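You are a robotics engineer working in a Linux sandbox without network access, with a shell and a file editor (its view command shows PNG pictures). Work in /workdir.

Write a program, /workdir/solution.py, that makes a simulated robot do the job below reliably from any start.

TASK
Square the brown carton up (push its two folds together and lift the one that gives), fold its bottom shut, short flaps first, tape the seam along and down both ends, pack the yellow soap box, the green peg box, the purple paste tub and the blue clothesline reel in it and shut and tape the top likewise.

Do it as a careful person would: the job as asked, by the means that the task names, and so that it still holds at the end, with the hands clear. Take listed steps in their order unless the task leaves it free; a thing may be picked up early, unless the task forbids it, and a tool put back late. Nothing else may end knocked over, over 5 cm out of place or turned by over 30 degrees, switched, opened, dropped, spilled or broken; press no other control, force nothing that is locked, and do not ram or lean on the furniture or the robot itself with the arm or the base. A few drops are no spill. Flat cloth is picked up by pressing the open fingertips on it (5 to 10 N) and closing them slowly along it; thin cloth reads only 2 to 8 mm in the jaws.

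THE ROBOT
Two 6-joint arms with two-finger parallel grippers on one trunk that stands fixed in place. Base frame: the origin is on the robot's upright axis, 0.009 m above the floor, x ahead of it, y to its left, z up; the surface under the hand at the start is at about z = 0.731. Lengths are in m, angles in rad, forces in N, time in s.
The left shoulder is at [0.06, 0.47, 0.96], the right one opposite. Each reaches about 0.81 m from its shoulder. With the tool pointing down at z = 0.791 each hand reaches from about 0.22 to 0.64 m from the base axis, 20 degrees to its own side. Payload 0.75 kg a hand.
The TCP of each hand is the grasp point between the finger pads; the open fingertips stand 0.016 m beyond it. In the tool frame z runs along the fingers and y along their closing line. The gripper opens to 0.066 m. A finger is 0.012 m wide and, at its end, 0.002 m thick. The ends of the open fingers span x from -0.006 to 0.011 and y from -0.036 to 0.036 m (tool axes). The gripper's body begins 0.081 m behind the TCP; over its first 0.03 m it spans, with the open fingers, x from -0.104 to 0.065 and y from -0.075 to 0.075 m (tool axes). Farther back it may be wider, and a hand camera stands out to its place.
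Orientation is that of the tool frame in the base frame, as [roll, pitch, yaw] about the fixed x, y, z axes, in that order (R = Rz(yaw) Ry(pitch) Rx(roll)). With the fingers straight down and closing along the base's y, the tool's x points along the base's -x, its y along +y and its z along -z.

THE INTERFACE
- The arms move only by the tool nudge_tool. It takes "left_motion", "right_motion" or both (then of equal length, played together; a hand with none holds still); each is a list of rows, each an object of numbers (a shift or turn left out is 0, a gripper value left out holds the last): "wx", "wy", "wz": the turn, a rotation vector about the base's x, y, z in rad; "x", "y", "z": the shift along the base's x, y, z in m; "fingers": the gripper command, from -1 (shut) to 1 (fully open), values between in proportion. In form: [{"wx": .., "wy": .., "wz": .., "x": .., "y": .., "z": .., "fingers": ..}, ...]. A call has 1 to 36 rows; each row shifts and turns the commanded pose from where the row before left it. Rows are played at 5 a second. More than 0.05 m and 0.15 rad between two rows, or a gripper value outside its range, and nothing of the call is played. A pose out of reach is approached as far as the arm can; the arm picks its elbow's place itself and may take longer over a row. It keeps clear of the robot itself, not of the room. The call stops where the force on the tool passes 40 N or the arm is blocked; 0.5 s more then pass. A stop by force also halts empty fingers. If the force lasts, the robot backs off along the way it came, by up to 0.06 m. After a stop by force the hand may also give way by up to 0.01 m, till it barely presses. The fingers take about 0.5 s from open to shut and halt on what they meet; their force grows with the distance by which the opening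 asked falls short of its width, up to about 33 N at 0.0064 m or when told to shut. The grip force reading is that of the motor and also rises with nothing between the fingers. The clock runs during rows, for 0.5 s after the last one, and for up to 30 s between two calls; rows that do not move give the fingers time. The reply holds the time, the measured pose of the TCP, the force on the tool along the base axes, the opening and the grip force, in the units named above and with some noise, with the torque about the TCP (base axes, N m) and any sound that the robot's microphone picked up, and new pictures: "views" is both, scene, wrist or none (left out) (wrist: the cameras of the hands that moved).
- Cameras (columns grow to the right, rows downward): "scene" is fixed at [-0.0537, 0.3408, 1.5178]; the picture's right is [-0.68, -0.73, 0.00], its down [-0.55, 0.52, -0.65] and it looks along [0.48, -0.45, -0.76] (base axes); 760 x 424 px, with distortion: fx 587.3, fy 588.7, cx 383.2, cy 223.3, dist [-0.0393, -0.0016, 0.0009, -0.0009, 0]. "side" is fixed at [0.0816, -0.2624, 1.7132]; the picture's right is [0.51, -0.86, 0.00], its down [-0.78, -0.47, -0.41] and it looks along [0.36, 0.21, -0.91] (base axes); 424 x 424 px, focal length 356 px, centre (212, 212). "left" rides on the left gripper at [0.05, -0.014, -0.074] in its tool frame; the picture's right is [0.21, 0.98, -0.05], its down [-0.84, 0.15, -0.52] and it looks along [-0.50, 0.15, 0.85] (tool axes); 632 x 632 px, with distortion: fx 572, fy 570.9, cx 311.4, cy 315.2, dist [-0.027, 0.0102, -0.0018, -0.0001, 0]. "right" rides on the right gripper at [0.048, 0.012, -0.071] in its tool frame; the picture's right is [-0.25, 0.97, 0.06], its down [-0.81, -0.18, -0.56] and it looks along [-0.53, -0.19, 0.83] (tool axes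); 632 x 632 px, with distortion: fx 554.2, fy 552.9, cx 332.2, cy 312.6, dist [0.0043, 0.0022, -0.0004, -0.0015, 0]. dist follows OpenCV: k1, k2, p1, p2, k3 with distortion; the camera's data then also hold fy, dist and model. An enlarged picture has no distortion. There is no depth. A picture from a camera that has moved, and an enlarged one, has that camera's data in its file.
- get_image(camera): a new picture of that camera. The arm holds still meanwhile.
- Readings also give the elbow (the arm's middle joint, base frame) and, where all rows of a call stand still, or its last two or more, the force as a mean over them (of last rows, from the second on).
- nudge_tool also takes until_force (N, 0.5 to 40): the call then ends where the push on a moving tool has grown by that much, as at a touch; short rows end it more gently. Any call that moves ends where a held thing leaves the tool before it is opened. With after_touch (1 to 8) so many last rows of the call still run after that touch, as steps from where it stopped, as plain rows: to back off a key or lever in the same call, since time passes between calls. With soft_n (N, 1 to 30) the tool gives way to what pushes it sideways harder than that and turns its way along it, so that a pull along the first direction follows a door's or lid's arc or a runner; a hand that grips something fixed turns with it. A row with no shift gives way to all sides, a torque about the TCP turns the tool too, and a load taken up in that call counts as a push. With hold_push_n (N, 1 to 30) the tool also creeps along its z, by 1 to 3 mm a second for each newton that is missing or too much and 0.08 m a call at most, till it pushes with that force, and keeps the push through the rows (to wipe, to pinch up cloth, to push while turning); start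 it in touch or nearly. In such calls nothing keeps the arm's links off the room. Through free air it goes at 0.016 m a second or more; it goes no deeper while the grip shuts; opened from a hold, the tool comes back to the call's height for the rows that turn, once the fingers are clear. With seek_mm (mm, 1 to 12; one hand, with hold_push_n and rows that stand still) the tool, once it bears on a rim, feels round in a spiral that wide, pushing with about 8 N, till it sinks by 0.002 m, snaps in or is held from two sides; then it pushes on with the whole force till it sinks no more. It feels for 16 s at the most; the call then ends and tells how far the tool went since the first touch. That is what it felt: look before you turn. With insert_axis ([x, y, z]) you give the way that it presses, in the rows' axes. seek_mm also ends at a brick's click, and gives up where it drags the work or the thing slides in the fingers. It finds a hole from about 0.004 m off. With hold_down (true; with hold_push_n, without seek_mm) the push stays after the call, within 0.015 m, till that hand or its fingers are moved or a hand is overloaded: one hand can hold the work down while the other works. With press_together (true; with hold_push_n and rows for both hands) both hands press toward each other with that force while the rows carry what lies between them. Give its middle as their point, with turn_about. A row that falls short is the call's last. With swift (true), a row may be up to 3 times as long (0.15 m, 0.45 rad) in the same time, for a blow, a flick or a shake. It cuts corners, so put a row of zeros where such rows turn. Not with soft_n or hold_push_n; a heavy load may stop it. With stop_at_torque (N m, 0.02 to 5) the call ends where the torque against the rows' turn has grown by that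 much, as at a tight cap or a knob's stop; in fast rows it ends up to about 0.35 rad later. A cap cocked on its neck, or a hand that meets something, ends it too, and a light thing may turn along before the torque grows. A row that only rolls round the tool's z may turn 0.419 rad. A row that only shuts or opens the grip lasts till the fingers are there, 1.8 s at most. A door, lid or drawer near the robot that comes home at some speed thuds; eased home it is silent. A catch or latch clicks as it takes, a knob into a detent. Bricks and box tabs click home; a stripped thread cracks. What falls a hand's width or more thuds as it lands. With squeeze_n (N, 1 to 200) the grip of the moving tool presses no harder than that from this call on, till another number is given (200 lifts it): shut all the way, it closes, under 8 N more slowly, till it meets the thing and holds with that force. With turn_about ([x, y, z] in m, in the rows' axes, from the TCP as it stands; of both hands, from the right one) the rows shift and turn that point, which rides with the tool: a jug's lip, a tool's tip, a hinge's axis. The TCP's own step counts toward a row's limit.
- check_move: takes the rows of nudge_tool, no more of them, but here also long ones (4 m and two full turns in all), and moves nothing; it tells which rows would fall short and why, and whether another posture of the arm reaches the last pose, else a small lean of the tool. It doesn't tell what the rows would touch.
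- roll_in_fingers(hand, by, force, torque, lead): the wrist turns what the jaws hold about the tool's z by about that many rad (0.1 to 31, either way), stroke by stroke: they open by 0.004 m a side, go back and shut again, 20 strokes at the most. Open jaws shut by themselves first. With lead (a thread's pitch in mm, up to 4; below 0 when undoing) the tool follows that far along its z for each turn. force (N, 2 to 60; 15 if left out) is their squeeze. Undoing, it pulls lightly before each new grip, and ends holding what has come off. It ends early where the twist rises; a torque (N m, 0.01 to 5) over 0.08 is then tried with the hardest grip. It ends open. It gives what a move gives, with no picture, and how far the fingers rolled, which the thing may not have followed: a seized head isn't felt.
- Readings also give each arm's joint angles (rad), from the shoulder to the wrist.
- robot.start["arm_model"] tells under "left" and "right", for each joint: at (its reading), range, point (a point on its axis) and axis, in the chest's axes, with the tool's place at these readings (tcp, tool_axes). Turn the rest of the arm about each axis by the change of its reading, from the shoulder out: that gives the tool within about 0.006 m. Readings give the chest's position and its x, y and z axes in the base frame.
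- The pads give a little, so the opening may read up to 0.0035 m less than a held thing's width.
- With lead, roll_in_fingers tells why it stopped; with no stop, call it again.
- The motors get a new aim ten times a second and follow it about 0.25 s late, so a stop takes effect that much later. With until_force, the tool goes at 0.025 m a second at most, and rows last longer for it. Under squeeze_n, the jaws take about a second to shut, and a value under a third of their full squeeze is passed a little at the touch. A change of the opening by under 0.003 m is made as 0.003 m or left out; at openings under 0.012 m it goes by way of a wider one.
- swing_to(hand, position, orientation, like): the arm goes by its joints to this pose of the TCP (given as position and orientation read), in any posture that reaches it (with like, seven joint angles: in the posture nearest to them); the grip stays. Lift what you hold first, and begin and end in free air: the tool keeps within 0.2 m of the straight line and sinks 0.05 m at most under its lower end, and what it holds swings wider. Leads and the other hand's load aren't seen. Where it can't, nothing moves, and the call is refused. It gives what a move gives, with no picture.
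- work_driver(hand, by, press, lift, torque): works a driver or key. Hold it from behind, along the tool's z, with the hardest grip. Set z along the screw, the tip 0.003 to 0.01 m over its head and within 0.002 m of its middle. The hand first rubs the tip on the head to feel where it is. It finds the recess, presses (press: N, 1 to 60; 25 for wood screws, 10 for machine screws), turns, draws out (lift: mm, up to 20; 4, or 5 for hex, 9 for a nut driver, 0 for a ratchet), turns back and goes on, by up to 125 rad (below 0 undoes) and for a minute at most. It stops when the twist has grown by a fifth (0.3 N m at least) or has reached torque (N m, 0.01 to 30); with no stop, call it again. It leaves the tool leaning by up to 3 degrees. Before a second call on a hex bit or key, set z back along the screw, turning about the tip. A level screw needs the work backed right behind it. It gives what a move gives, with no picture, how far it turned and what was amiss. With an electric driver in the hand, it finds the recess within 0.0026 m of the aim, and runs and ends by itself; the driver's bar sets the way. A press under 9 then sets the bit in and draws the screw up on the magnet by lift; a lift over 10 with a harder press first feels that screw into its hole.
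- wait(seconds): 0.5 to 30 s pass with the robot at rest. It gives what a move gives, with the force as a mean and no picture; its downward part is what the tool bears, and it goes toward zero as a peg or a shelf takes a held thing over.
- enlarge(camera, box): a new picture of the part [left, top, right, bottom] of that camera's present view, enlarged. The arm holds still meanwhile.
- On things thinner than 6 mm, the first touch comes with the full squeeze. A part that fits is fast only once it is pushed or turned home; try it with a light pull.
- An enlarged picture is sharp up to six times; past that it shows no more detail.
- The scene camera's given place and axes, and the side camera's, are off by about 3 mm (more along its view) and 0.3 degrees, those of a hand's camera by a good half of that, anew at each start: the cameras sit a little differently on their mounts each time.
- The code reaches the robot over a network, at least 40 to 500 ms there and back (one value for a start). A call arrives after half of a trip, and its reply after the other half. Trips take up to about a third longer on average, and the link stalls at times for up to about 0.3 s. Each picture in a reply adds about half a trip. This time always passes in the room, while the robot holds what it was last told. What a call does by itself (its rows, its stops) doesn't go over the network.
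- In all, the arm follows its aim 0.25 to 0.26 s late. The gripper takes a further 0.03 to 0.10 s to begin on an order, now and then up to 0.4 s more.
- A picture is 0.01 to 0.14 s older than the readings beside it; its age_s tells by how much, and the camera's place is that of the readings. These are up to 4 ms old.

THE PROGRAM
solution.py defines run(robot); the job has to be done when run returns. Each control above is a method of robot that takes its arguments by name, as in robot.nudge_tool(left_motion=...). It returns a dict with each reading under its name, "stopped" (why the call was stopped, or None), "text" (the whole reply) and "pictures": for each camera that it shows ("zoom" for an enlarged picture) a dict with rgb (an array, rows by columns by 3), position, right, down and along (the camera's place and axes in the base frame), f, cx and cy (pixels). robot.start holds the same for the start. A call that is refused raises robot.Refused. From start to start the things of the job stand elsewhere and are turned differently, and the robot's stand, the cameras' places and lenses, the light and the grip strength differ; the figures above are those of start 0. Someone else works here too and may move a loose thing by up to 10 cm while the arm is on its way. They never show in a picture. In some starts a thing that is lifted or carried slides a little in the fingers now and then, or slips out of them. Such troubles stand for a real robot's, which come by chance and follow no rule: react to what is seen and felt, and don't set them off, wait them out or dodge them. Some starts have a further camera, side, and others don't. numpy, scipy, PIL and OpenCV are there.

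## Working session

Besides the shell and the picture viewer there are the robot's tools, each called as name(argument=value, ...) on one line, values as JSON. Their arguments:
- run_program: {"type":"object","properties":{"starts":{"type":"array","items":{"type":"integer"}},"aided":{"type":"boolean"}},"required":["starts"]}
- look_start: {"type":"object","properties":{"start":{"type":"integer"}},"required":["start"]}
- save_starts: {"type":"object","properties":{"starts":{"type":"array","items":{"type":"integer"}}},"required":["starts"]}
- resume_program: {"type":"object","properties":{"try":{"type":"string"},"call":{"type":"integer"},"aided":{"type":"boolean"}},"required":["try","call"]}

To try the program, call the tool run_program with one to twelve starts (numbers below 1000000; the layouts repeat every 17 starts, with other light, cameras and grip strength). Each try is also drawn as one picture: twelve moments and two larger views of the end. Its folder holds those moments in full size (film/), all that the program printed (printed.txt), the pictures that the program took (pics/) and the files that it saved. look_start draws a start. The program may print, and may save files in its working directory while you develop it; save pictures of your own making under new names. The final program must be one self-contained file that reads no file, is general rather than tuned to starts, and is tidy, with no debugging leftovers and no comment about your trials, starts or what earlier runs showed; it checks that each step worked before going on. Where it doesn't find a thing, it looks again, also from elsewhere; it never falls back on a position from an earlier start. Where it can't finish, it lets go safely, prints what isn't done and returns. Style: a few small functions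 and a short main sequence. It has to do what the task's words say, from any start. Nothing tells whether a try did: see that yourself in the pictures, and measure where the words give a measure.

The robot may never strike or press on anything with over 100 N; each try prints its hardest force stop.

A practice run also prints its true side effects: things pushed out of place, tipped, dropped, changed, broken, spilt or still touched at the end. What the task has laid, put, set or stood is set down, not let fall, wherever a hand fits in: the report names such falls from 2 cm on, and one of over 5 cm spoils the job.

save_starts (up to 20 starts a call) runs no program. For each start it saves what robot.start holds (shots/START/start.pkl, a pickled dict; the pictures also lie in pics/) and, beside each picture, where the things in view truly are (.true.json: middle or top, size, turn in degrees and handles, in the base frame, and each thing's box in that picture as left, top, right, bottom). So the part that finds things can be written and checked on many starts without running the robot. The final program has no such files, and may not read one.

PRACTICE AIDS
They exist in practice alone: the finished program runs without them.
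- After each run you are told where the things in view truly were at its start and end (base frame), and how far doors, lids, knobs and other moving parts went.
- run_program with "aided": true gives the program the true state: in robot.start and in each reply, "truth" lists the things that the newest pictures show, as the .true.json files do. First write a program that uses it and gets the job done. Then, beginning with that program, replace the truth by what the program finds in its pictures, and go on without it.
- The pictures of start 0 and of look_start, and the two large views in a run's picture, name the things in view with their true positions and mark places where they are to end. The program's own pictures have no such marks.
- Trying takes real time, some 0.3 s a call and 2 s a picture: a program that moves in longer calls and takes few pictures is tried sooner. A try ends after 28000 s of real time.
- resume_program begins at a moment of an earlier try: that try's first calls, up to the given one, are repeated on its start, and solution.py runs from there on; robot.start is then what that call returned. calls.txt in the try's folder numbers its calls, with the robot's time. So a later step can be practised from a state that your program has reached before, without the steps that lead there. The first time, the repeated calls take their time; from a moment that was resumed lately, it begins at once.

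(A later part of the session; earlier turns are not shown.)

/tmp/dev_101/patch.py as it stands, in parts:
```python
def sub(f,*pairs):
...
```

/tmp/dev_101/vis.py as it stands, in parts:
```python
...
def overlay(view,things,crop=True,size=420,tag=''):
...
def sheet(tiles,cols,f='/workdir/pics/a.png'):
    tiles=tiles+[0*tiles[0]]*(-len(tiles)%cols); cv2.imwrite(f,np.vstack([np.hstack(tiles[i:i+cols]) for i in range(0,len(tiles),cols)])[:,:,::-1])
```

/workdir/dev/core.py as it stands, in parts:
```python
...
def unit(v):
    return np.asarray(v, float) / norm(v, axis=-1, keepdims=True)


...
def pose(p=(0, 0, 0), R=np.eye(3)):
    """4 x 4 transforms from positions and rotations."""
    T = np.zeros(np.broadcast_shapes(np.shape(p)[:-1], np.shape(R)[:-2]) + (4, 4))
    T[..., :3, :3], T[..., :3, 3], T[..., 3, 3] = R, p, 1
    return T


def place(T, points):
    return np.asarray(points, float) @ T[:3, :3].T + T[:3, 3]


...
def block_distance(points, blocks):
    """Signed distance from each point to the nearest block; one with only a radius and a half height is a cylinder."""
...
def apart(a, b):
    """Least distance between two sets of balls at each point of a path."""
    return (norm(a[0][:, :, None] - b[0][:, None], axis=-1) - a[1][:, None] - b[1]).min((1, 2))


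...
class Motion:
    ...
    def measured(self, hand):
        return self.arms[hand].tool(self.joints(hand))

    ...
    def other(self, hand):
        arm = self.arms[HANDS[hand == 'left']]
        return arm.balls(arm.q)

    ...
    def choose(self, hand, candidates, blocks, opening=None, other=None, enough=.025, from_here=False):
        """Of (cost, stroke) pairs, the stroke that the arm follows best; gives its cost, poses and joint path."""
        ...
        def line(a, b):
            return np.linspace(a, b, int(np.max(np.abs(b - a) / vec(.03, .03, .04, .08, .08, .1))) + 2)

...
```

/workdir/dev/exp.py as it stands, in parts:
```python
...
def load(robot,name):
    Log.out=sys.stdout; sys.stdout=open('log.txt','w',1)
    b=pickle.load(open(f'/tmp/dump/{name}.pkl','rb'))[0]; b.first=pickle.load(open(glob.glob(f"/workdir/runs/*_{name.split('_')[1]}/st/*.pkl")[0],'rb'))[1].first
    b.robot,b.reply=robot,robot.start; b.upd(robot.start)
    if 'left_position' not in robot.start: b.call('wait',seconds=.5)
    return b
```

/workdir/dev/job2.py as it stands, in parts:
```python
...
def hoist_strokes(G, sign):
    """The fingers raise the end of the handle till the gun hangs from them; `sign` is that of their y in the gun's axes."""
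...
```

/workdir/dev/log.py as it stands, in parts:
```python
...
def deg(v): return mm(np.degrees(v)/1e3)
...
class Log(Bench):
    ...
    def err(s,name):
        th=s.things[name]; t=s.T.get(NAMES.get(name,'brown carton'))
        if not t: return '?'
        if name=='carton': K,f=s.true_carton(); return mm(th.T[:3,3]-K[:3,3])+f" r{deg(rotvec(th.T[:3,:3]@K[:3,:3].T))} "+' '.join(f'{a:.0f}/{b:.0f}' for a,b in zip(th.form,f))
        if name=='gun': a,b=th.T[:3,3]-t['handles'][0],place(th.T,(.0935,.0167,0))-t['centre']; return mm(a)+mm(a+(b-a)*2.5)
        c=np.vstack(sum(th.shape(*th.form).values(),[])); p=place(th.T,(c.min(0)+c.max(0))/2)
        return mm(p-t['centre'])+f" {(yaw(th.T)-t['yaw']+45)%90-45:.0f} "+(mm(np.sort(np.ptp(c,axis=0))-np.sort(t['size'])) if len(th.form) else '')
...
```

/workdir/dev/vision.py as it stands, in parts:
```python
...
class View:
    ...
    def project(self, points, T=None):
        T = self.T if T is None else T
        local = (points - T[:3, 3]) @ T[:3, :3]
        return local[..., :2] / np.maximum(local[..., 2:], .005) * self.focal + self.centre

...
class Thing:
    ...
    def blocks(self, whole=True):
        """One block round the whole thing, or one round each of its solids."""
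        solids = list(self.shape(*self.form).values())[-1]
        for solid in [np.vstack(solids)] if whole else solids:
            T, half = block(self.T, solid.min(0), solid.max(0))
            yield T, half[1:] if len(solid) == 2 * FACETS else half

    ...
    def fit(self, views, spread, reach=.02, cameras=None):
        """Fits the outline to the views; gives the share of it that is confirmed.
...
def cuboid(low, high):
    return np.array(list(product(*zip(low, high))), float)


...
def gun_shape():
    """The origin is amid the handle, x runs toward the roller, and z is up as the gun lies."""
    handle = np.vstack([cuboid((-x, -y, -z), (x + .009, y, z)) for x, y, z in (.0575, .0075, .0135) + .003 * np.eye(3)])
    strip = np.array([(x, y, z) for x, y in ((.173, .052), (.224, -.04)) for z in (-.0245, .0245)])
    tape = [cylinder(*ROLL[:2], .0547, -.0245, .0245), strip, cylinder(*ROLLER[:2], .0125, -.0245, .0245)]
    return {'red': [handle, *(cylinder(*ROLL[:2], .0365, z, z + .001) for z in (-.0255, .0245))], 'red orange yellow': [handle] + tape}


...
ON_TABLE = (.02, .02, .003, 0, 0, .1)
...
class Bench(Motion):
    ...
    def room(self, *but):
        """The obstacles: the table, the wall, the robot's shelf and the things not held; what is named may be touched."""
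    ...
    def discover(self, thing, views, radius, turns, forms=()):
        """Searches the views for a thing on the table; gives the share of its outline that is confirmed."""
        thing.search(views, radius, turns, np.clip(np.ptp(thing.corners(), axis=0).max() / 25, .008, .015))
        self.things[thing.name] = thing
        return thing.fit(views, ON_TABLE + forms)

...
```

View /workdir/runs/126_start81/look531.jpg

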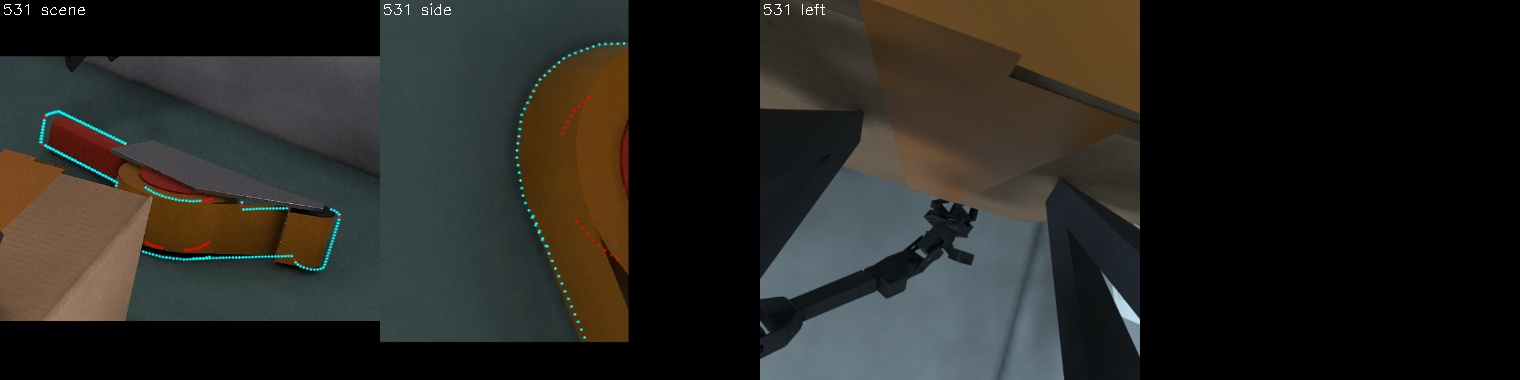

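```bash
cd /workdir && sed -n '1,/^class Bench/p' dev/vision.py
```

```text
from core import *

# ---------------------------------------------------------------- seeing

COLOURS = dict(grey=(0, 0), table=(-.25, -.15), brown=(.22, -.36), orange=(.5, -.8), red=(.85, -.25),
               yellow=(.17, -1.), green=(-.65, -.38), blue=(-.4, .5), purple=(.33, .55))
SHELF_EDGE = vec(.178, 0, .835)
FACETS = 20
BRIGHT = 90
CHROMAS = np.float32(list(COLOURS.values()))


def twist(values):
    """A small change of pose: a shift and a rotation vector."""
    return pose(values[:3], Rotation.from_rotvec(values[3:6]).as_matrix())


def colour_distances(chroma):
    return np.stack([np.hypot(chroma[..., 0] - red, chroma[..., 1] - blue) for red, blue in CHROMAS])


def sample(image, uv):
    """The image's values at the pixel positions uv; 0 outside it."""
    return ndimage.map_coordinates(image, [uv[..., 1], uv[..., 0]], order=1)


def covers(balls, eye, rays):
    """Which rays from the eye pass through one of the balls, or close by."""
    centres, radii = balls[0][0] - eye, balls[1]
    far = norm(centres, axis=1)
    sines = (radii + np.minimum(.08 * far, .03)) / far
    return (unit(rays) @ unit(centres[sines < .9]).T > np.sqrt(1 - sines[sines < .9] ** 2)).any(-1)


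def screened(eye, points, blocks):
    """Which points lie behind one of the blocks, as seen from the eye."""
    hit = np.zeros(points.shape[:-1], bool)
    for T, half in blocks:
        half = np.r_[half[:3 - len(half)], half]
        start, way = (eye - T[:3, 3]) @ T[:3, :3], (points - eye) @ T[:3, :3] + 1e-9
        enter, leave = np.sort([(-half - start) / way, (half - start) / way], 0)
        hit |= enter.max(-1, initial=0) < leave.min(-1, initial=1)
    return hit


class View:
    """A picture, freed of distortion and colour cast, as the logarithms of red and of blue over green."""

    def __init__(self, camera, picture):
        self.camera = camera
        self.T = pose(picture['position'], np.transpose([picture[axis] for axis in ('right', 'down', 'along')]))
        self.focal, self.centre = vec(picture['f'], picture.get('fy', picture['f'])), vec(picture['cx'], picture['cy']) - .5
        lens = np.vstack([np.c_[np.diag(self.focal), self.centre], Z])
        self.rgb = cv2.undistort(np.asarray(picture['rgb']), lens, vec(*picture.get('dist', [0] * 5)))
        light = np.log(cv2.GaussianBlur(self.rgb.astype(np.float32), (0, 0), 1) + 4)
        self.chroma = light[..., ::2] - light[..., 1:2]
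        for _ in range(4):
            some = self.chroma[::6, ::6]
            nearest = colour_distances(some).argmin(0)
            casts = [np.median(some[nearest == i], 0) - CHROMAS[i] for i in range(3) if np.mean(nearest == i) > .02]
            self.chroma -= np.mean(casts or [0], 0).astype(np.float32)
        self.hidden, self.blocks = np.zeros(light.shape[:2], bool), {}

    def project(self, points, T=None):
        T = self.T if T is None else T
        local = (points - T[:3, 3]) @ T[:3, :3]
        return local[..., :2] / np.maximum(local[..., 2:], .005) * self.focal + self.centre

    def hide(self, arms):
        """Marks where the arms' balls and the robot's shelf lie in the picture."""
        rows, columns = np.mgrid[4:self.hidden.shape[0]:8, 4:self.hidden.shape[1]:8]
        rays = np.dstack([(np.dstack([columns, rows]) - self.centre) / self.focal, np.ones(rows.shape)]) @ self.T[:3, :3].T
        x, _, z = self.T[:3, 3] - SHELF_EDGE - .008
        covered = [rays @ (-z, 0, x) > 0] + [covers(balls, self.T[:3, 3], rays) for balls in arms]
        self.hidden = cv2.resize(np.uint8(np.any(covered[int(x > 0):], 0)), self.hidden.shape[::-1]) > 0

    def hulls(self, solids):
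        """The area that the convex solids cover, and the corners that bound each, counted through all solids."""
        mask, hulls, first = np.zeros(self.hidden.shape, np.uint8), [], 0
        for solid in solids:
            depth = (solid - self.T[:3, 3]) @ self.T[:3, 2] - .015
            cuts = [(a * db - b * da) / (db - da) for (a, da), (b, db) in
                    product(zip(solid[depth > 0], depth[depth > 0]), zip(solid[depth <= 0], depth[depth <= 0]))]
            if depth.max() > 0:
                uv = self.project(np.vstack([solid[depth > 0], *cuts])).astype(np.float32)
                hull = cv2.convexHull(uv, returnPoints=False)[:, 0]
                cv2.fillConvexPoly(mask, np.int32(uv[hull] * 8), 1, shift=3)
                hulls += [] if cuts else [first + hull]
            first += len(solid)
        return mask, hulls

    def evidence(self, colours, rivals=()):
        """For each pixel: 1 if it has one of the colours, -1 if not, 0 on the robot and on rivals of like colour."""
        distances = colour_distances(self.chroma)
        wanted = np.isin(list(COLOURS), colours.split())
        evidence = np.clip((distances[~wanted].min(0) - distances[wanted].min(0)) / .1, -1, 1)
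        evidence[self.hidden & (distances.argmin(0) == 0) & (self.rgb[..., 0] < BRIGHT)] = 0
        evidence[(cv2.dilate(self.hulls(rivals)[0], np.ones((7, 7))) > 0) & (evidence > 0)] = 0
        return evidence


class Outline:
    """Points along the outline of convex solids in a view, with their outward normals."""

    def __init__(self, view, solids, screens=()):
        mask, hulls = view.hulls(solids)
        corners = view.project(np.concatenate(solids))
        ends = np.concatenate([np.c_[hull, np.roll(hull, -1)] for hull in hulls] + [np.zeros((0, 2), int)])
        along = corners[ends[:, 1]] - corners[ends[:, 0]]
        spans = norm(np.subtract(*np.concatenate(solids)[ends.T]), axis=1)
        counts = np.r_[0, np.cumsum(np.minimum(norm(along, axis=1) / 5, spans / .003))]
        at = np.interp(np.arange(.2, counts[-1]), counts, np.arange(len(counts)))
        self.ends, self.share = ends[at.astype(int)], at[:, None] % 1
        normals = unit(along[at.astype(int)] @ [[0, -1], [1, 0]])
        uv = view.project(self.points(solids))
        keep = sample(1. - mask, uv + 3 * normals) * sample(1. - mask, uv + 7 * normals) > .9
        keep &= ~screened(view.T[:3, 3], self.points(solids), screens)
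        self.ends, self.share, self.uv, self.normals = self.ends[keep], self.share[keep], uv[keep], normals[keep]
        self.scale = view.focal[0] / ((self.points(solids) - view.T[:3, 3]) @ view.T[:3, 2])
        self.slack = np.hypot(.001 * self.scale, .003 * view.focal[0])

    def points(self, solids):
        corners = np.concatenate(solids)
        return corners[self.ends[:, 0]] * (1 - self.share) + corners[self.ends[:, 1]] * self.share

    def match(self, evidence, reach):
        """Finds, up to `reach` metres across the outline, where the evidence drops."""
        pixels = np.clip(reach * self.scale, 2 * self.slack + 1, 90)[:, None]
        steps = np.arange(-int(pixels.max(initial=0)) - 5, int(pixels.max(initial=0)) + 6)
        across = sample(evidence, self.uv[:, None] + steps[:, None] * self.normals[:, None])
        smooth = ndimage.uniform_filter1d(across, 3)
        drop = np.minimum(smooth[:, 2:-8], -smooth[:, 8:-2]) - .2 * np.abs(across[:, 5:-5])
        drop = np.where(np.abs(steps[5:-5]) <= pixels, drop - .3 * np.abs(steps[5:-5]) / pixels, -1)
        best = np.arange(len(drop)), drop.argmax(1) + 5
        self.found = drop.max(1) > .25
        self.shift = steps[best[1]] + 2.5 * ndimage.uniform_filter1d(across, 5)[best]
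        middle = len(steps) // 2
        self.wrong = ~self.found & ((smooth[:, middle - 4] < -.5) | (smooth[:, middle + 4] > .5))

    def misses(self, uv):
        return (((uv - self.uv) * self.normals).sum(1) - self.shift)[self.found]


class Thing:
    """A thing's pose, the numbers of its form, and its shape: for each set of colours, convex solids."""

    def __init__(self, name, shape, T, form=(), rivals=()):
        self.name, self.shape, self.T, self.form, self.rivals = name, shape, T, vec(*form), rivals
        self.hand = self.grip = self.home = self.backdrop = None
        self.astray = False

    def layers(self, change=None):
        T, form = (self.T, self.form) if change is None else self.changed(change)
        return {colours: [place(T, solid) for solid in solids] for colours, solids in self.shape(*form).items()}

    def changed(self, change):
        """The pose and form after a change, whose axes are those of the hand that holds the thing, else the base's."""
        frame = self.T @ self.grip if self.hand else pose(self.T[:3, 3])
        return frame @ twist(change) @ inv(frame) @ self.T, self.form + change[6:6 + len(self.form)]

    def solids(self):
        return sum(self.layers().values(), [])

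    def corners(self):
        return np.concatenate(self.solids())

    def blocks(self, whole=True):
        """One block round the whole thing, or one round each of its solids."""
        solids = list(self.shape(*self.form).values())[-1]
        for solid in [np.vstack(solids)] if whole else solids:
            T, half = block(self.T, solid.min(0), solid.max(0))
            yield T, half[1:] if len(solid) == 2 * FACETS else half

    def outline(self, view, solids, others=True):
        """The outline of solids of this thing, as far as neither its own parts nor other things hide it."""
        screens = [screen for name, blocks in view.blocks.items() if others and name != self.name for screen in blocks]
        return Outline(view, solids, screens + [(self.T @ T, half) for T, half in SCREENS.get(self.name, ())])

    def clues(self, views):
        rivals = [solid for rival in self.rivals for solid in rival.solids()]
        clues = [(view, colours, view.evidence(colours, rivals)) for view in views for colours in self.layers()]
        for view, colours, evidence in clues[1::2] if self.backdrop else ():  # in a glare the tape looks brown
            glare = view.evidence(colours + ' brown', [solid for thing in self.backdrop for solid in thing.solids()])
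            evidence[(glare > 0) & (view.rgb[..., 0] > BRIGHT)] = 1
        for view, _, evidence in clues if self.name in GOODS else ():
            lettering = int(.005 * view.focal[0] / norm(self.T[:3, 3] - view.T[:3, 3])) * 2 + 1
            evidence[:] = cv2.morphologyEx(evidence, cv2.MORPH_CLOSE, np.ones((lettering, lettering)))
        return clues

    def search(self, views, radius, turns, margin):
        """Shifts and turns the thing on the table to where its outline best parts its colours from the others."""
        steps = np.arange(-radius, radius + 1e-6, margin)
        shifts = np.array([(x, y, 0) for x in steps for y in steps])
        clues, options = self.clues(views), []
        for turn in np.radians(turns):
            layers, score = self.layers(np.r_[0, 0, 0, 0, 0, turn, 0 * self.form]), -.1 * norm(shifts, axis=1)
            for view, colours, evidence in clues:
                line = self.outline(view, layers[colours], False)
                few = slice(None, None, len(line.uv) // 50 + 1)
                points = shifts[:, None] + line.points(layers[colours])[few]
                out = margin * line.normals[few] @ view.T[:3, :2].T
                inner, outer = (sample(evidence, view.project(points + s * out)) for s in (-1, 1))
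                score = score + (2 * inner - outer).sum(1) / max(len(out), 25)
            options.append((score.max(), *shifts[score.argmax()], 0, 0, turn))
        self.T = self.changed(np.r_[max(options)[1:], 0 * self.form])[0]

    def fit(self, views, spread, reach=.02, cameras=None):
        """Fits the outline to the views; gives the share of it that is confirmed.

        `spread` tells how uncertain the shift, the turn and each number of the form are. Any further entries belong to
        the function `cameras`, which puts the views where such numbers say.
        """
        own = 6 + len(self.form)
        spread = np.r_[spread, np.full(max(0, own - len(spread)), .004 * (self.name in GOODS))]
        scales, clues = np.diag(spread)[spread > 0], self.clues(views)
        x = np.zeros(len(scales))

        def arrange(x):
            if cameras:
                cameras((x @ scales)[own:])
            return self.layers(x @ scales)

        def residuals(x):
            layers = arrange(x)
            return np.concatenate([line.misses(view.project(line.points(layers[colours])))
                                   for line, (view, colours, _) in zip(lines, clues)])

        for span in np.r_[np.geomspace(reach, .004, 6), .003, .003]:
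            layers = arrange(x)
            lines = [self.outline(view, layers[colours]) for view, colours, _ in clues]
            for line, clue in zip(lines, clues):
                line.slack[:] = 1 if cameras and not self.hand else line.slack
                line.match(clue[2], span)
            misses, step = residuals(x), 0 * x
            slopes = np.transpose([(residuals(x + d) - misses) / 1e-4 for d in 1e-4 * np.eye(len(x))])
            slack, scale = np.hstack([(line.slack[line.found], line.scale[line.found]) for line in lines])
            for tolerance in np.outer((3, 2, 1, 1, 1), np.maximum(span * scale / 4, slack)):
                weighted = slopes.T / (4 * slack * (1 + ((misses + slopes @ step) / tolerance) ** 2)) ** 2
                step = -np.linalg.solve(weighted @ slopes + np.eye(len(x)), weighted @ misses + x)
            x = x + step
        arrange(x)
        self.T, self.form = self.changed(x @ scales)
        for line, clue in zip(lines, clues):
            line.match(clue[2], .003 if cameras else .006)
        found, wrong = (sum(getattr(line, kind).sum() for line in lines) for kind in ('found', 'wrong'))
        return found / (found + wrong + 5)


# ---------------------------------------------------------------- the things' shapes

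def cuboid(low, high):
    return np.array(list(product(*zip(low, high))), float)


def cylinder(x, y, radius, low, high):
    angles = np.arange(FACETS) * 2 * np.pi / FACETS
    return np.array([(x + radius * np.cos(a), y + radius * np.sin(a), z) for a in angles for z in (low, high)])


def carton_shape(shear, *flaps):
    """The origin is amid the upper opening, y runs along the seam. The flaps' angles go far, left, near, right."""
    solids = []
    for i, angle in enumerate(flaps[:4]):
        short = i % 2
        middle = rot(Z, 90 * i + shear * (1 - short)) @ vec((.085, .12)[short], 0, -.0505)
        wall = pose(middle, rot(Z, 90 * i + shear * short)) @ pose(.002 * X)
        half, high = ((.12, .0505), (.085, .0465))[short]
        solids.append(place(wall, cuboid((-.002, -half - .001, -high), (.002, half + .001, high))))
        flap = cuboid((-.002, .003 - half, 0), (.002, half - .003, .086))
        solids.append(place(wall @ pose(high * Z, rot(Y, -angle)), flap))
        solids.append(place(wall @ pose(-high * Z, rot(Y, 180 + flaps[4])), flap))
    return {'brown orange': solids}


def gun_shape():
    """The origin is amid the handle, x runs toward the roller, and z is up as the gun lies."""
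    handle = np.vstack([cuboid((-x, -y, -z), (x + .009, y, z)) for x, y, z in (.0575, .0075, .0135) + .003 * np.eye(3)])
    strip = np.array([(x, y, z) for x, y in ((.173, .052), (.224, -.04)) for z in (-.0245, .0245)])
    tape = [cylinder(*ROLL[:2], .0547, -.0245, .0245), strip, cylinder(*ROLLER[:2], .0125, -.0245, .0245)]
    return {'red': [handle, *(cylinder(*ROLL[:2], .0365, z, z + .001) for z in (-.0255, .0245))], 'red orange yellow': [handle] + tape}


def board_shape(length, width):
    return {'brown orange yellow green blue purple': [cuboid((-length / 2, -width / 2, 0), (length / 2, width / 2, .012))]}


def leaflet_shape():
    return {'grey brown orange': [np.array([(x, y, z) for x, z in ((0, 0), (.145, .265), (.193, 0)) for y in (-.21, .21)])]}


def box_shape(colour, length, width, height):
    return {colour: [cuboid((-length / 2, -width / 2, 0), (length / 2, width / 2, height))]}


def round_shape(colour, width, height, *lies):
    drum = cylinder(0, 0, width / 2, 0, height)
    return {colour: [drum[:, (0, 2, 1)] + (0, -height / 2, width / 2) if lies else drum]}


GOODS = {'soap box': (partial(box_shape, 'yellow'), (.09, .05, .034)),
         'peg box': (partial(box_shape, 'green'), (.1, .052, .038)),
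         'clothesline reel': (partial(round_shape, 'blue'), (.054, .037)),
         'paste tub': (partial(round_shape, 'purple'), (.05, .038))}
SCREENS = {'gun': [block(pose(), (.052, -.022, -.029), (.155, .039, -.026)),
                   block(pose((.153, .039, 0), rot(Z, -41)), (0, -.014, -.029), (.11, 0, -.026)),
                   block(pose((.153, .039, 0), rot(Z, -41)), (-.01, -.05, -.029), (.065, 0, -.026)),
                   block(pose(), (.088, -.012, -.022), (.162, .062, .022))]}
ROLL, ROLLER = vec(.1265, .026, 0), vec(.234, -.033, 0)
ON_TABLE = (.02, .02, .003, 0, 0, .1)
IN_HAND = (.005, .002, .005, .1, .15, .12)
OF_HAND = (.005, .005, .005, .03, .03, .03)
SURE = .5


class Bench(Motion):
```

```bash
cd /workdir/dev && cat log.py | head -90; cat > t51.py <<'E'
from log import *
import log
from job3 import *
b,views=pickle.load(open('/tmp/dump/126_start66_340.pkl','rb'))[:2]
gun=b.things['gun']; arm=b.arms['right']
print(gun.T.round(3))
for sign in (1,-1):
    c,stroke,path=b.choose('right',hoist_strokes(gun.T,sign),b.room('gun'),.05,None,.003)
    print(sign,c)
    if path is None: continue
    balls=arm.balls(path,.05)
    for name,bl in [('carton',list(b.things['carton'].blocks())),('table',b.room()[:1]),('shelf',b.room()[1:2])]:
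        d=block_distance(balls[0],bl)-balls[1]
        print(name,(d.min(1)[:14]*1e3).round(),np.unravel_index(d.argmin(),d.shape),round(d.min()*1e3))
    print('other',(apart(balls,b.other('right'))[:14]*1e3).round())
E
python3 t51.py
```

```text
"""debug wrapper round Bench"""
import traceback,sys,pickle,os,glob,copy
from vis import *
np.set_printoptions(precision=3,suppress=True,linewidth=220)
NAMES={'soap box':'yellow soap box','peg box':'green peg box','paste tub':'purple paste tub','clothesline reel':'blue clothesline reel','gun':'red tape gun','board':'goods board','leaflet':'carton leaflet'}
def yaw(T): return np.degrees(np.arctan2(-T[0,1],T[1,1]))
def mm(v): return '('+' '.join(f'{x*1e3:.0f}' for x in v)+')'
def deg(v): return mm(np.degrees(v)/1e3)
_fit=Thing.fit
def fit(t,views,*a,**k): t.before=(t.T,t.form,t.grip,a[:2]); t.q=_fit(t,views,*a,**k); LAST[:]=views; return t.q
VERB=0; DUMP=1; os.makedirs('/tmp/dump',exist_ok=True); Arm.holds_seam=property(lambda a:a.__dict__.get('hs',a.push[2]==-10),lambda a,v:a.__dict__.update(hs=v)); Thing.astray=False; Thing.hand=Thing.grip=Thing.home=Thing.backdrop=None; View.blocks={}; Thing.fit=fit; LAST=[]
class Log(Bench):
    heard=''
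    def __init__(s,robot):
        s.n=s.moved=0; s.T={}; s.tiles=[]; s.upd(robot.start); Bench.__init__(s,robot)
    def upd(s,r):
        for t in r.get('truth') or []: s.T[t.get('name','carton leaflet')]=dict(t,n=s.n)
    def call(s,name,**k):
        r=Bench.call(s,name,**k); s.n+=1; s.upd(r)
        if name not in('get_image','enlarge'): s.moved=s.n
        known=('stops so far','t:','left_','right_','chest','left joints allow','right joints allow')
        ex=[l for l in r['text'].split('\n') if l and not l.startswith(known)] if name not in('get_image','enlarge') else []
        if ex: print(f'[{s.n}]',' / '.join(e.split('; the commanded')[0][:150] for e in ex).replace('heard: ',''),end=' ' if len(ex)==1 and 'heard' in ex[0] else '\n')
        return r
    def err(s,name):
        th=s.things[name]; t=s.T.get(NAMES.get(name,'brown carton'))
        if not t: return '?'
        if name=='carton': K,f=s.true_carton(); return mm(th.T[:3,3]-K[:3,3])+f" r{deg(rotvec(th.T[:3,:3]@K[:3,:3].T))} "+' '.join(f'{a:.0f}/{b:.0f}' for a,b in zip(th.form,f))
        if name=='gun': a,b=th.T[:3,3]-t['handles'][0],place(th.T,(.0935,.0167,0))-t['centre']; return mm(a)+mm(a+(b-a)*2.5)
        c=np.vstack(sum(th.shape(*th.form).values(),[])); p=place(th.T,(c.min(0)+c.max(0))/2)
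        return mm(p-t['centre'])+f" {(yaw(th.T)-t['yaw']+45)%90-45:.0f} "+(mm(np.sort(np.ptp(c,axis=0))-np.sort(t['size'])) if len(th.form) else '')
    def true_carton(s):
        nm=max(t['n'] for k,t in s.T.items() if k.startswith('brown'))
        T={k[13:]:t for k,t in s.T.items() if k.startswith('brown') and t['n']>=s.moved}
        a=s.a=next((180-T[k]['now'] if k[0]=='b' else T[k]['now'] for k in('back wall','left wall','right wall') if k in T),getattr(s,'a',2))
        d=.17*vec(0,-np.cos(np.radians(a)),np.sin(np.radians(a))); mid=dict(front=-d/2,back=d/2,left=.12*Y,right=-.12*Y); A=[];B=[]
        for w,c in mid.items():
            for e,sg in(('top',1),('bottom',-1)):
                k=f'{w} {e} flap'
                if k in T: A.append(c+X*sg*(.0505 if w in('front','back') else .0465)); B.append(T[k]['pivot'])
        if '' in T: A.append(-d/2-.002*Z); B.append(T['']['centre'])
        if len(A)<3: return np.eye(4),np.zeros(5)
        A=np.array(A);B=np.array(B); R=Rotation.align_vectors(B-B.mean(0),A-A.mean(0))[0].as_matrix(); M=pose(B.mean(0)-R@A.mean(0),R)
        up=R[2,0]>.7; K=M@pose(R=rot(Y,90 if up else -90))@pose(.0505*Z)
        return K,[(a-90)*(-1 if up else 1)]+[T.get(f"{w} {'top' if up else 'bottom'} flap",{}).get('now',np.nan) for w in (('front','left','back','right') if up else ('back','left','front','right'))]
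    def note(s,tag=''):
        s.call('get_image',camera=s.fixed[-1]); K,f=s.true_carton()
        print('  ',s.n,tag,mm(place(K,-.0505*Z)),f'y{yaw(K):.0f} t{deg(np.arcsin(K[2,:2]))}',*[f'{a:.0f}' for a in f],'lag',*[mm(rot(Z,-yaw(K))@s.lag(h)) for h in HANDS])
    def go(s,hand,c,*a,**k):
        r=Bench.go(s,hand,c,*a,**k)
        if VERB>0: i=[i for i,x in enumerate(c) if x[1] is r][0]; print('  ',s.n,'go',hand,i,'of',len(c),f'{c[i][0]:.1f}',deg(s.arms[hand].q))
        return r
    def play(s,paths,*a,**k):
        r=Bench.play(s,paths,*a,**k)
        if VERB==3:
            if s.things['gun'].hand and s.arms['right'].push.any() and hasattr(s,'H') and place(inv(s.things['carton'].T)@s.tool('right')@inv(s.H),ROLLER)[1]>.11:
                s.roller(s.things['carton'].T); s.gunnote(); a=s.arms['right']; print('gaps',gap(a.balls(s.joints('right')),[],s.other('right')),gap(a.balls(s.joints('right')),s.room('carton')))
                sheet([overlay(v,[s.things['gun']],size=380,tag=f'{s.n} {v.camera}') for v in s.views(s.things['gun'])],3,f'g{s.n}.jpg')
        elif VERB>1 and 'gun' in s.things and s.things['gun'].hand: s.gunnote()
        elif VERB>1 and a and a[0] is not None: s.note(' '.join(h[0]+mm(s.force(h)/1e3) for h in paths))
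        return r
    def gunnote(s):
        s.call('get_image',camera='right'); t=s.T['red tape gun']; H=s.measured('right'); h,c=place(inv(H),t['handles'][0]),place(inv(H),t['centre']); d=c-h; e=np.array(t['centre'])-t['handles'][0]
        print('  ',s.n,f"al{np.degrees(np.arctan2(d[2],d[0])):.0f} tw{np.degrees(np.arcsin(-d[1]/norm(d)))-10:.0f} el{np.degrees(np.arcsin(-e[2]/norm(e))):.0f} h{mm(h)} F{s.reply['right_finger_force']:.0f} w{s.width('right')*1e3:.1f}",mm(s.force('right')/1e3),'lag',mm(s.lag('right')),f"s{s.arms['right'].strain(s.arms['right'].q):.2f}")
    def true_gun(s):
        from scipy.optimize import least_squares
        t=s.T['red tape gun']; G=s.measured('right')@inv(s.things['gun'].grip)
        def res(v):
            T=G@twist(v); y=np.radians(t['yaw'])
            return np.r_[(T[:3,3]-t['handles'][0])/3e-4,(place(T,(.0936,.0165,0))-t['centre'])/3e-4,(np.degrees(np.arccos(T[2,2]))-t['tilt'])/.3,(T[1,0]*np.cos(y)-T[0,0]*np.sin(y))/(.001+.005*norm(T[:2,0])),v[3]/.15]
        return G@twist(least_squares(res,np.zeros(6),x_scale=.01).x)
    def wrist_force(s,hand='right'):
        a=s.arms[hand]; p=a.tool(a.q+1e-5*np.eye(7,6))[:,:3]@np.r_[a.push_at,1]; J=(p[:6]-p[6])/1e-5
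        return a.push+np.linalg.lstsq(np.vstack([J*(SOFTNESS/FRICTION)[:,None],np.eye(3)/30]),np.r_[(a.q-s.joints(hand))/FRICTION,NONE],rcond=None)[0]
    def roller(s,K):
        s.call('get_image',camera=s.fixed[-1]); s.call('get_image',camera='right'); K=s.true_carton()[0]; W=s.true_gun(); G=inv(K)@W; N=inv(K)@s.measured('right')@inv(s.H); H=inv(W)@s.measured('right'); d=np.degrees
        print('  ',s.n,'roller',mm(place(N,ROLLER)),'true',mm(place(G,ROLLER)),f"e{d(np.arctan2(-G[2,0],-G[1,0])):.0f} sw{d(-G[1,2]):.0f} ln{d(G[2,2]):.0f} a{d(np.arctan2(H[0,2],-H[2,2])):.0f} tw{d(H[0,1]*np.sign(H[1,1])):.0f} rl{d(H[2,1]*np.sign(H[1,1])):.0f} w{s.width('right')*1e3:.1f} F{np.round(s.wrist_force()@K[:3,:3],1)}")
    def rolled(s,last):
        if last or VERB==-1: s.roller(0)
    def inside(s):
        K=s.true_carton()[0]; print('  ',*[k[:4]+mm(p)+f"t{t['tilt']}" for k in GOODS for t in [s.T[NAMES[k]]] for p in [place(inv(K),t['centre'])] if abs(p[1])<.13])
    def show(s,thing,tag):
        sheet([overlay(v,[thing],size=380,tag=f'{s.n} {v.camera}') for v in LAST[-4:]],4,f'look{s.n}.jpg')
        r=s.robot,s.first,s.reply; s.robot=s.first=None; s.reply={k:v for k,v in s.reply.items() if k!='pictures'}; DUMP and pickle.dump((s,thing,LAST),open(f'/tmp/dump/{os.path.basename(os.getcwd())}_{s.n}.pkl','wb')); s.robot,s.first,s.reply=r
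        print('  ',s.n,tag,thing.name[:6],f'q{thing.q:.2f}',mm(thing.T[:2,3])+f'{yaw(thing.T):.0f}','err',s.err(thing.name))
    def look(s,thing,*a,**k):
        try: return Bench.look(s,thing,*a,**k)
        finally: s.show(thing,'look')
    def check_grip(s,thing,*a,**k):
        s.H=H=Bench.check_grip(s,thing,*a,**k); s.show(thing,f'held{mm(H[:3,3])}a{np.degrees(np.arctan2(H[0,2],-H[2,2])):.0f} w{s.width(thing.hand)*1e3:.0f}'); return H
[[ 0.794 -0.609 -0.     0.276]
 [-0.609 -0.794 -0.    -0.439]
 [ 0.     0.    -1.     0.759]
 [ 0.     0.     0.     1.   ]]
1 4.290177422982181
carton [ -1. -12. -12. -12. -12. -12. -12. -12. -12. -13. -13. -14. -14.  -9.] (np.int64(12), np.int64(20)) -14
table [97. 85. 74. 62. 51. 40. 28. 17. 28. 40. 51. 63. 74. 86.] (np.int64(7), np.int64(0)) 17
shelf [45. 45. 45. 45. 45. 45. 45. 45. 45. 45. 45. 45. 45. 45.] (np.int64(0), np.int64(41)) 45
other [188. 188. 188. 190. 192. 192. 192. 193. 192. 191. 190. 188. 186. 185.]
-1 4.012309852988356
carton [ 4. -1. -1. -1. -1. -1. -1. -1. -2. -3. -4. -5. -7. -8.] (np.int64(13), np.int64(21)) -8
table [97. 85. 74. 62. 51. 40. 28. 17. 28. 40. 51. 63. 74. 86.] (np.int64(7), np.int64(0)) 17
shelf [37. 28. 20. 15.  9.  5.  4. -7.  4.  8. 13. 21. 27. 35.] (np.int64(7), np.int64(22)) -7
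other [141. 143. 145. 147. 150. 154. 158. 162. 158. 155. 152. 150. 148. 147.]
```

```bash
cd /workdir/dev && cp job2.py job2_126.py && cp vision.py vision_126.py && cat patch.py; grep -l 'up\[ *-\?0\. -1\.\]' ../runs/1[012]*/log.txt | tr '\n' ' '
cat > p.py <<'E'
from patch import sub
sub('vision',"""        scales, clues = np.diag""","""        spread[3:5] += .08 * (self.T[2, 2] < -.5)  # upside down, a thing may lie askew
        scales, clues = np.diag""")
E
python3 p.py
cat > t52.py <<'E'
from log import *
import log
from job3 import *
for n in ['66_335','66_340','81_505','81_531','81_557','81_583','81_613']:
    b,gun,views=pickle.load(open(f'/tmp/dump/126_start{n}.pkl','rb'))
    e0,q0=b.err('gun'),gun.q
    q=gun.fit(views,ON_TABLE,.03)
    q=gun.fit(views,ON_TABLE,.03)
    print(n,[v.camera for v in views],round(q0,2),e0,'->',round(q,2),b.err('gun'),deg(gun.T[2,:2]),b.T['red tape gun']['tilt'])
E
python3 t52.py
```

```text
def sub(f,*pairs):
    f='/workdir/dev/'+f+'.py'; s=open(f).read()
    for a,b in zip(pairs[::2],pairs[1::2]):
        if isinstance(a,tuple):
            assert s.count(a[0])==1,(f,a[0],s.count(a[0])); i=s.index(a[0]); j=s.index(a[1],i+1) if a[1] else len(s); s=s[:i]+b+s[j:]
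        else:
            assert s.count(a)==1,(f,a,s.count(a)); s=s.replace(a,b)
    open(f,'w').write(s)
../runs/114_start33/log.txt ../runs/122_start60/log.txt ../runs/125_start60/log.txt ../runs/126_start66/log.txt ../runs/126_start81/log.txt 66_335 ['scene', 'side', 'left', 'right'] 0.75 (-7 -5 1)(-8 -4 -14) -> 0.82 (-7 -5 0)(-8 -4 -7) (2 1) 175
66_340 ['scene', 'side', 'left', 'right'] 0.78 (-4 -5 -2)(-4 -6 -17) -> 0.84 (-7 -4 -3)(-7 -3 -5) (2 4) 174
81_505 ['scene', 'side', 'left'] 0.85 (-1 11 6)(-7 -11 -9) -> 0.81 (-5 6 3)(-8 -6 -0) (2 1) 176
81_531 ['scene', 'side', 'left'] 0.9 (-1 10 6)(-5 -9 -9) -> 0.84 (-5 6 4)(-6 -5 -0) (2 3) 176
81_557 ['scene', 'side', 'left'] 0.89 (1 11 6)(-4 -5 -9) -> 0.87 (-4 7 4)(-6 0 -0) (2 3) 175
81_583 ['scene', 'side', 'left'] 0.78 (7 10 6)(1 -10 -9) -> 0.9 (-5 10 4)(-4 11 4) (3 1) 176
81_613 ['scene', 'side', 'left'] 0.79 (7 8 5)(3 -10 -10) -> 0.88 (-5 8 4)(-3 11 3) (3 1) 176
```

```bash
cd /workdir/dev && cat > p.py <<'E'
from patch import sub
sub('vision',"""        spread[3:5] += .08 * (self.T[2, 2] < -.5)  # upside down, a thing may lie askew
""","""        spread[3:5] += .08 * self.is_overturned()
""","""    def layers(self, change=None):""",'''    def is_overturned(self):
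        """Such a thing may lie askew."""
        return self.T[2, 2] < -.5

    def layers(self, change=None):''',
"""        hands = [hand for hand in HANDS if hand == thing.hand
                 or np.mean(unit(place(inv(self.measured(hand) @ self.mounts[hand]), thing.corners()))[:, 2] > .85) > .2]
""","""        shares = {hand: np.mean(unit(place(inv(self.measured(hand) @ self.mounts[hand]), thing.corners()))[:, 2] > .85) for hand in HANDS}
        hands = [hand for hand in HANDS if hand == thing.hand or shares[hand] > (0 if thing.is_overturned() else .2)]
""","""        return found / (found + wrong + 5)""","""        self.support = found - wrong
        return found / (found + wrong + 5)""","self.astray = False","self.astray, self.support = False, 0")
E
python3 p.py
cat > t53.py <<'E'
from log import *
import log,re
from job3 import *
for f in sys.argv[1:]:
  for m in re.findall(r'(\d+) found (0\.[4-9]\d up\[.*?\])',open(f'/workdir/runs/{f}/log.txt').read())[:6]:
    try: b,gun,views=pickle.load(open(f'/tmp/dump/{f}_{m[0]}.pkl','rb'))
    except Exception as e: continue
    corners=np.vstack(gun_shape()['red orange yellow']); spot=gun.T[:2,3]; out=[]
    for R in (np.eye(3), rot(Y,-3.5)@rot(X, 180), rot(Y, -21) @ rot(X, -90), rot(Y, -7) @ rot(X, 90)):
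        gun.T = pose((*spot, b.table + max(.027, -(corners @ R[2]).min())), R)
        q=b.discover(gun,views,.09,range(0,360,12)); out.append(f'{q:.2f}/{gun.support}')
    print(f,*m,*out,flush=True)
E
(python3 t53.py 126_start66 125_start60 > /tmp/a.txt 2>&1 &  python3 t53.py 126_start81 122_start60 > /tmp/b.txt 2>&1; wait); cat /tmp/a.txt /tmp/b.txt; grep -c ' found ' ../runs/12[0-6]*/log.txt ../runs/11[5-9]*/log.txt | grep -v ':0'
```

```text
126_start66 314 0.69 up[-1.  0.] 0.00/-11 0.00/-20 0.71/12 0.19/-17
126_start66 318 0.43 up[1. 0.] 0.24/-39 0.40/-12 0.58/10 0.41/-10
126_start66 323 0.81 up[0. 1.] 0.82/199 0.77/217 0.35/-132 0.40/-78
126_start66 328 0.76 up[ 0. -1.] 0.50/3 0.78/96 0.66/62 0.57/35
126_start66 359 0.80 up[ 0. -1.] 0.59/85 0.80/211 0.48/-10 0.45/-36
126_start66 364 0.68 up[0. 1.] 0.71/163 0.69/166 0.40/-94 0.29/-189
125_start60 342 0.94 up[ 0. -1.] 0.45/-25 0.94/206 0.59/50 0.60/57
125_start60 347 0.90 up[ 0. -1.] 0.54/31 0.88/253 0.43/-55 0.40/-72
125_start60 355 0.92 up[ 0. -1.] 0.65/88 0.93/178 0.66/84 0.67/89
125_start60 360 0.90 up[ 0. -1.] 0.53/29 0.88/258 0.39/-77 0.41/-63
125_start60 391 0.97 up[0. 1.] 0.97/291 0.79/121 0.61/60 0.73/137
125_start60 396 0.95 up[0. 1.] 0.91/427 0.62/104 0.41/-95 0.54/38
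126_start81 495 0.82 up[ 0. -1.] 0.41/-51 0.77/144 0.27/-105 0.24/-125
126_start81 500 0.78 up[ 0. -1.] 0.32/-93 0.77/155 0.28/-135 0.23/-136
126_start81 521 0.77 up[ 0. -1.] 0.36/-82 0.85/204 0.25/-150 0.25/-142
126_start81 526 0.72 up[ 0. -1.] 0.33/-93 0.71/126 0.30/-127 0.25/-118
126_start81 547 0.78 up[ 0. -1.] 0.34/-142 0.76/157 0.22/-182 0.26/-132
126_start81 552 0.70 up[ 0. -1.] 0.34/-116 0.73/129 0.30/-121 0.27/-103
122_start60 321 0.92 up[ 0. -1.] 0.85/155 0.91/161 0.84/150 0.89/178
122_start60 326 0.84 up[1. 0.] 0.56/52 0.70/143 0.50/8 0.85/284
122_start60 351 0.79 up[1. 0.] 0.60/90 0.64/98 0.66/120 0.84/303
122_start60 356 0.83 up[1. 0.] 0.63/140 0.59/88 0.55/50 0.86/390
122_start60 381 0.87 up[1. 0.] 0.47/-23 0.58/64 0.72/204 0.88/332
122_start60 386 0.86 up[1. 0.] 0.55/59 0.53/32 0.68/202 0.86/397
../runs/122_start54/log.txt:3
../runs/122_start56/log.txt:2
../runs/122_start59/log.txt:1
../runs/122_start60/log.txt:40
../runs/122_start62/log.txt:1
../runs/122_start64/log.txt:1
../runs/123_start60/log.txt:10
../runs/124_start60/log.txt:2
../runs/125_start60/log.txt:10
../runs/126_start66/log.txt:28
../runs/126_start67/log.txt:1
../runs/126_start72/log.txt:2
../runs/126_start74/log.txt:2
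../runs/126_start79/log.txt:5
../runs/126_start80/log.txt:1
../runs/126_start81/log.txt:13
../runs/115_start35/log.txt:2
../runs/115_start36/log.txt:8
../runs/115_start37/log.txt:3
../runs/115_start39/log.txt:10
../runs/115_start40/log.txt:5
../runs/117_start1006/log.txt:5
../runs/117_start45/log.txt:11
../runs/117_start51/log.txt:1
```

```bash
cd /workdir/dev && cat > t54.py <<'E'
from log import *
import log,re
from job3 import *
b,gun,views=pickle.load(open(f'/tmp/dump/126_start66_364.pkl','rb'))
corners=np.vstack(gun_shape()['red orange yellow']); spot=gun.T[:2,3]; tiles=[]
for R in (np.eye(3), rot(Y,-3.5)@rot(X, 180)):
    gun.T = pose((*spot, b.table + max(.027, -(corners @ R[2]).min())), R)
    q=b.discover(gun,views,.09,range(0,360,12)); print(q,gun.support,b.err('gun'))
    tiles+=[overlay(v,[gun],size=500,tag=v.camera) for v in views if v.camera!='left']
sheet(tiles,3,'/tmp/m.jpg')
E
python3 t54.py
```

```text
0.7112299465240641 163 (-13 14 -1)(-377 303 -16)
0.6850574712643678 166 (-4 9 -1)(-5 6 -3)
```

View /tmp/m.jpg

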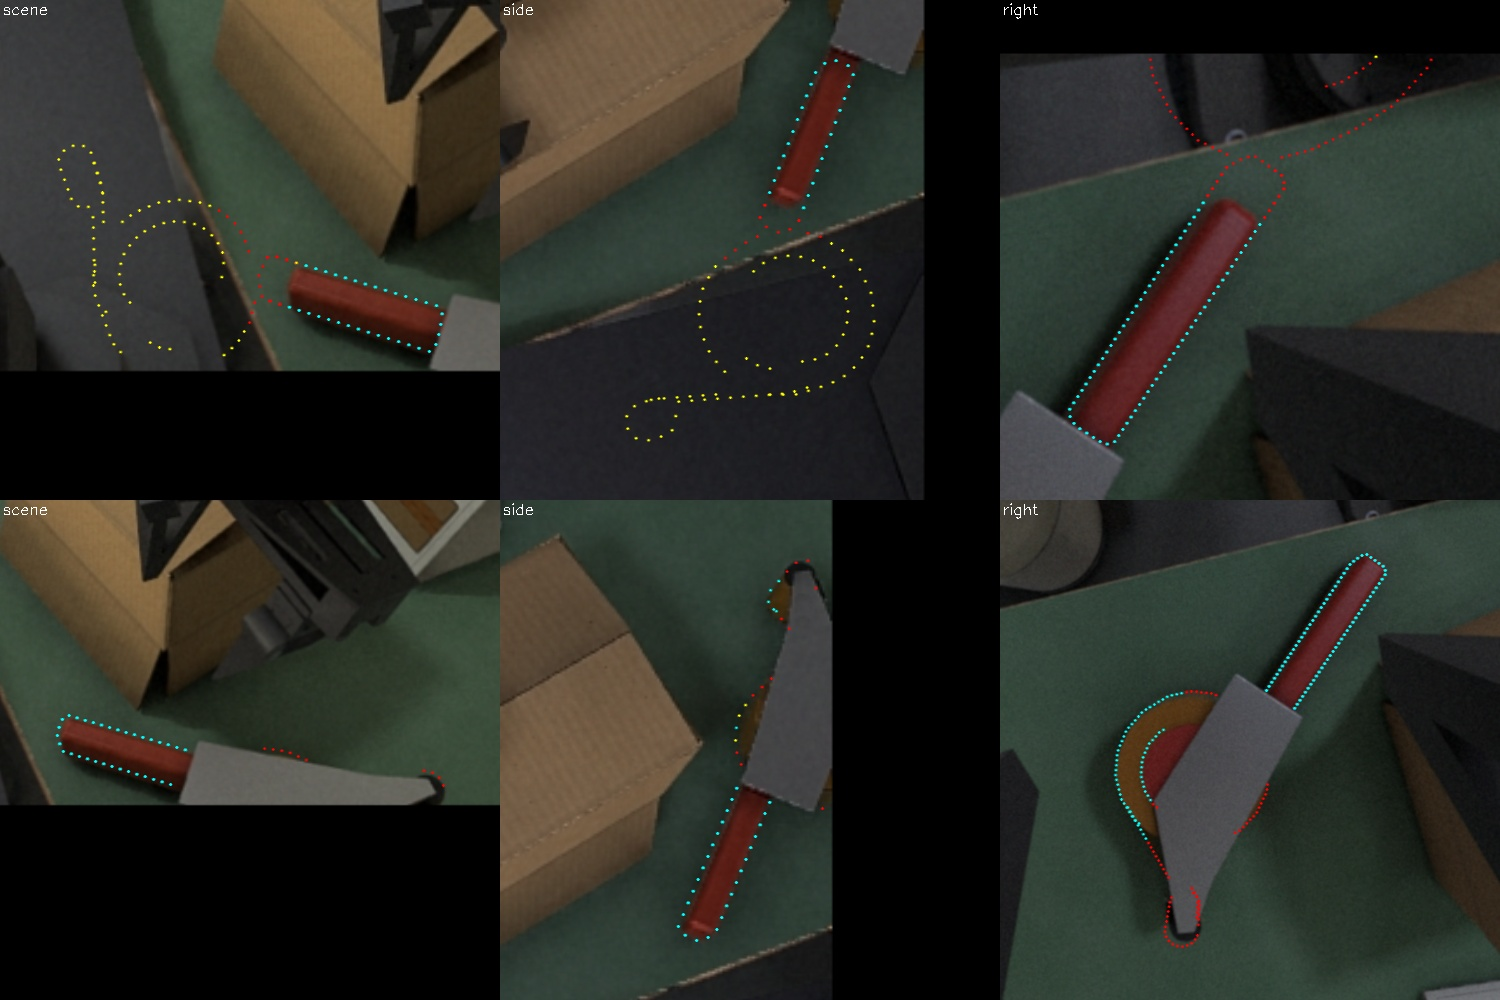

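```bash
cd /workdir/dev && cat > t55.py <<'E'
from log import *
import log,re
from job3 import *
b,gun,views=pickle.load(open(f'/tmp/dump/126_start66_364.pkl','rb'))
corners=np.vstack(gun_shape()['red orange yellow']); spot=gun.T[:2,3]
gun.T = pose((*spot, b.table + .027), rot(Y,-3.5)@rot(X, 180))
q=b.discover(gun,views,.09,range(0,360,12)); v=views[-1]
gun.fit([v],(.004,.004,.001,0,0,.01))
g=np.dstack(np.meshgrid(np.arange(0,.28,.0002),np.arange(-.08,.1,.0002))); g=np.insert(g,2,-.029,2)
uv=v.project(place(gun.T,g)).astype(np.float32); im=cv2.remap(v.rgb,uv[...,0],uv[...,1],1); im=np.clip(im*2.,0,255).astype(np.uint8)
P=lambda p:np.int32(np.c_[p[:,0]/.0002,(p[:,1]+.08)/.0002])
for x in np.arange(0,.28,.02): cv2.line(im,(int(x/.0002),0),(int(x/.0002),900),(200,200,200),1); cv2.putText(im,f'{x*1e3:.0f}',(int(x/.0002),15),0,.5,(255,255,255))
for y in np.arange(-.08,.1,.02): cv2.line(im,(0,int((y+.08)/.0002)),(1400,int((y+.08)/.0002)),(200,200,200),1); cv2.putText(im,f'{y*1e3:.0f}',(0,int((y+.08)/.0002)),0,.5,(255,255,255))
for T,h in SCREENS['gun']: cv2.polylines(im,[P(place(T,cuboid(-h,h))[[0,2,6,4]])],True,(0,255,255),1)
cv2.imwrite('/tmp/m.jpg',im[...,::-1])
E
python3 t55.py
```

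```text
(no output)
```

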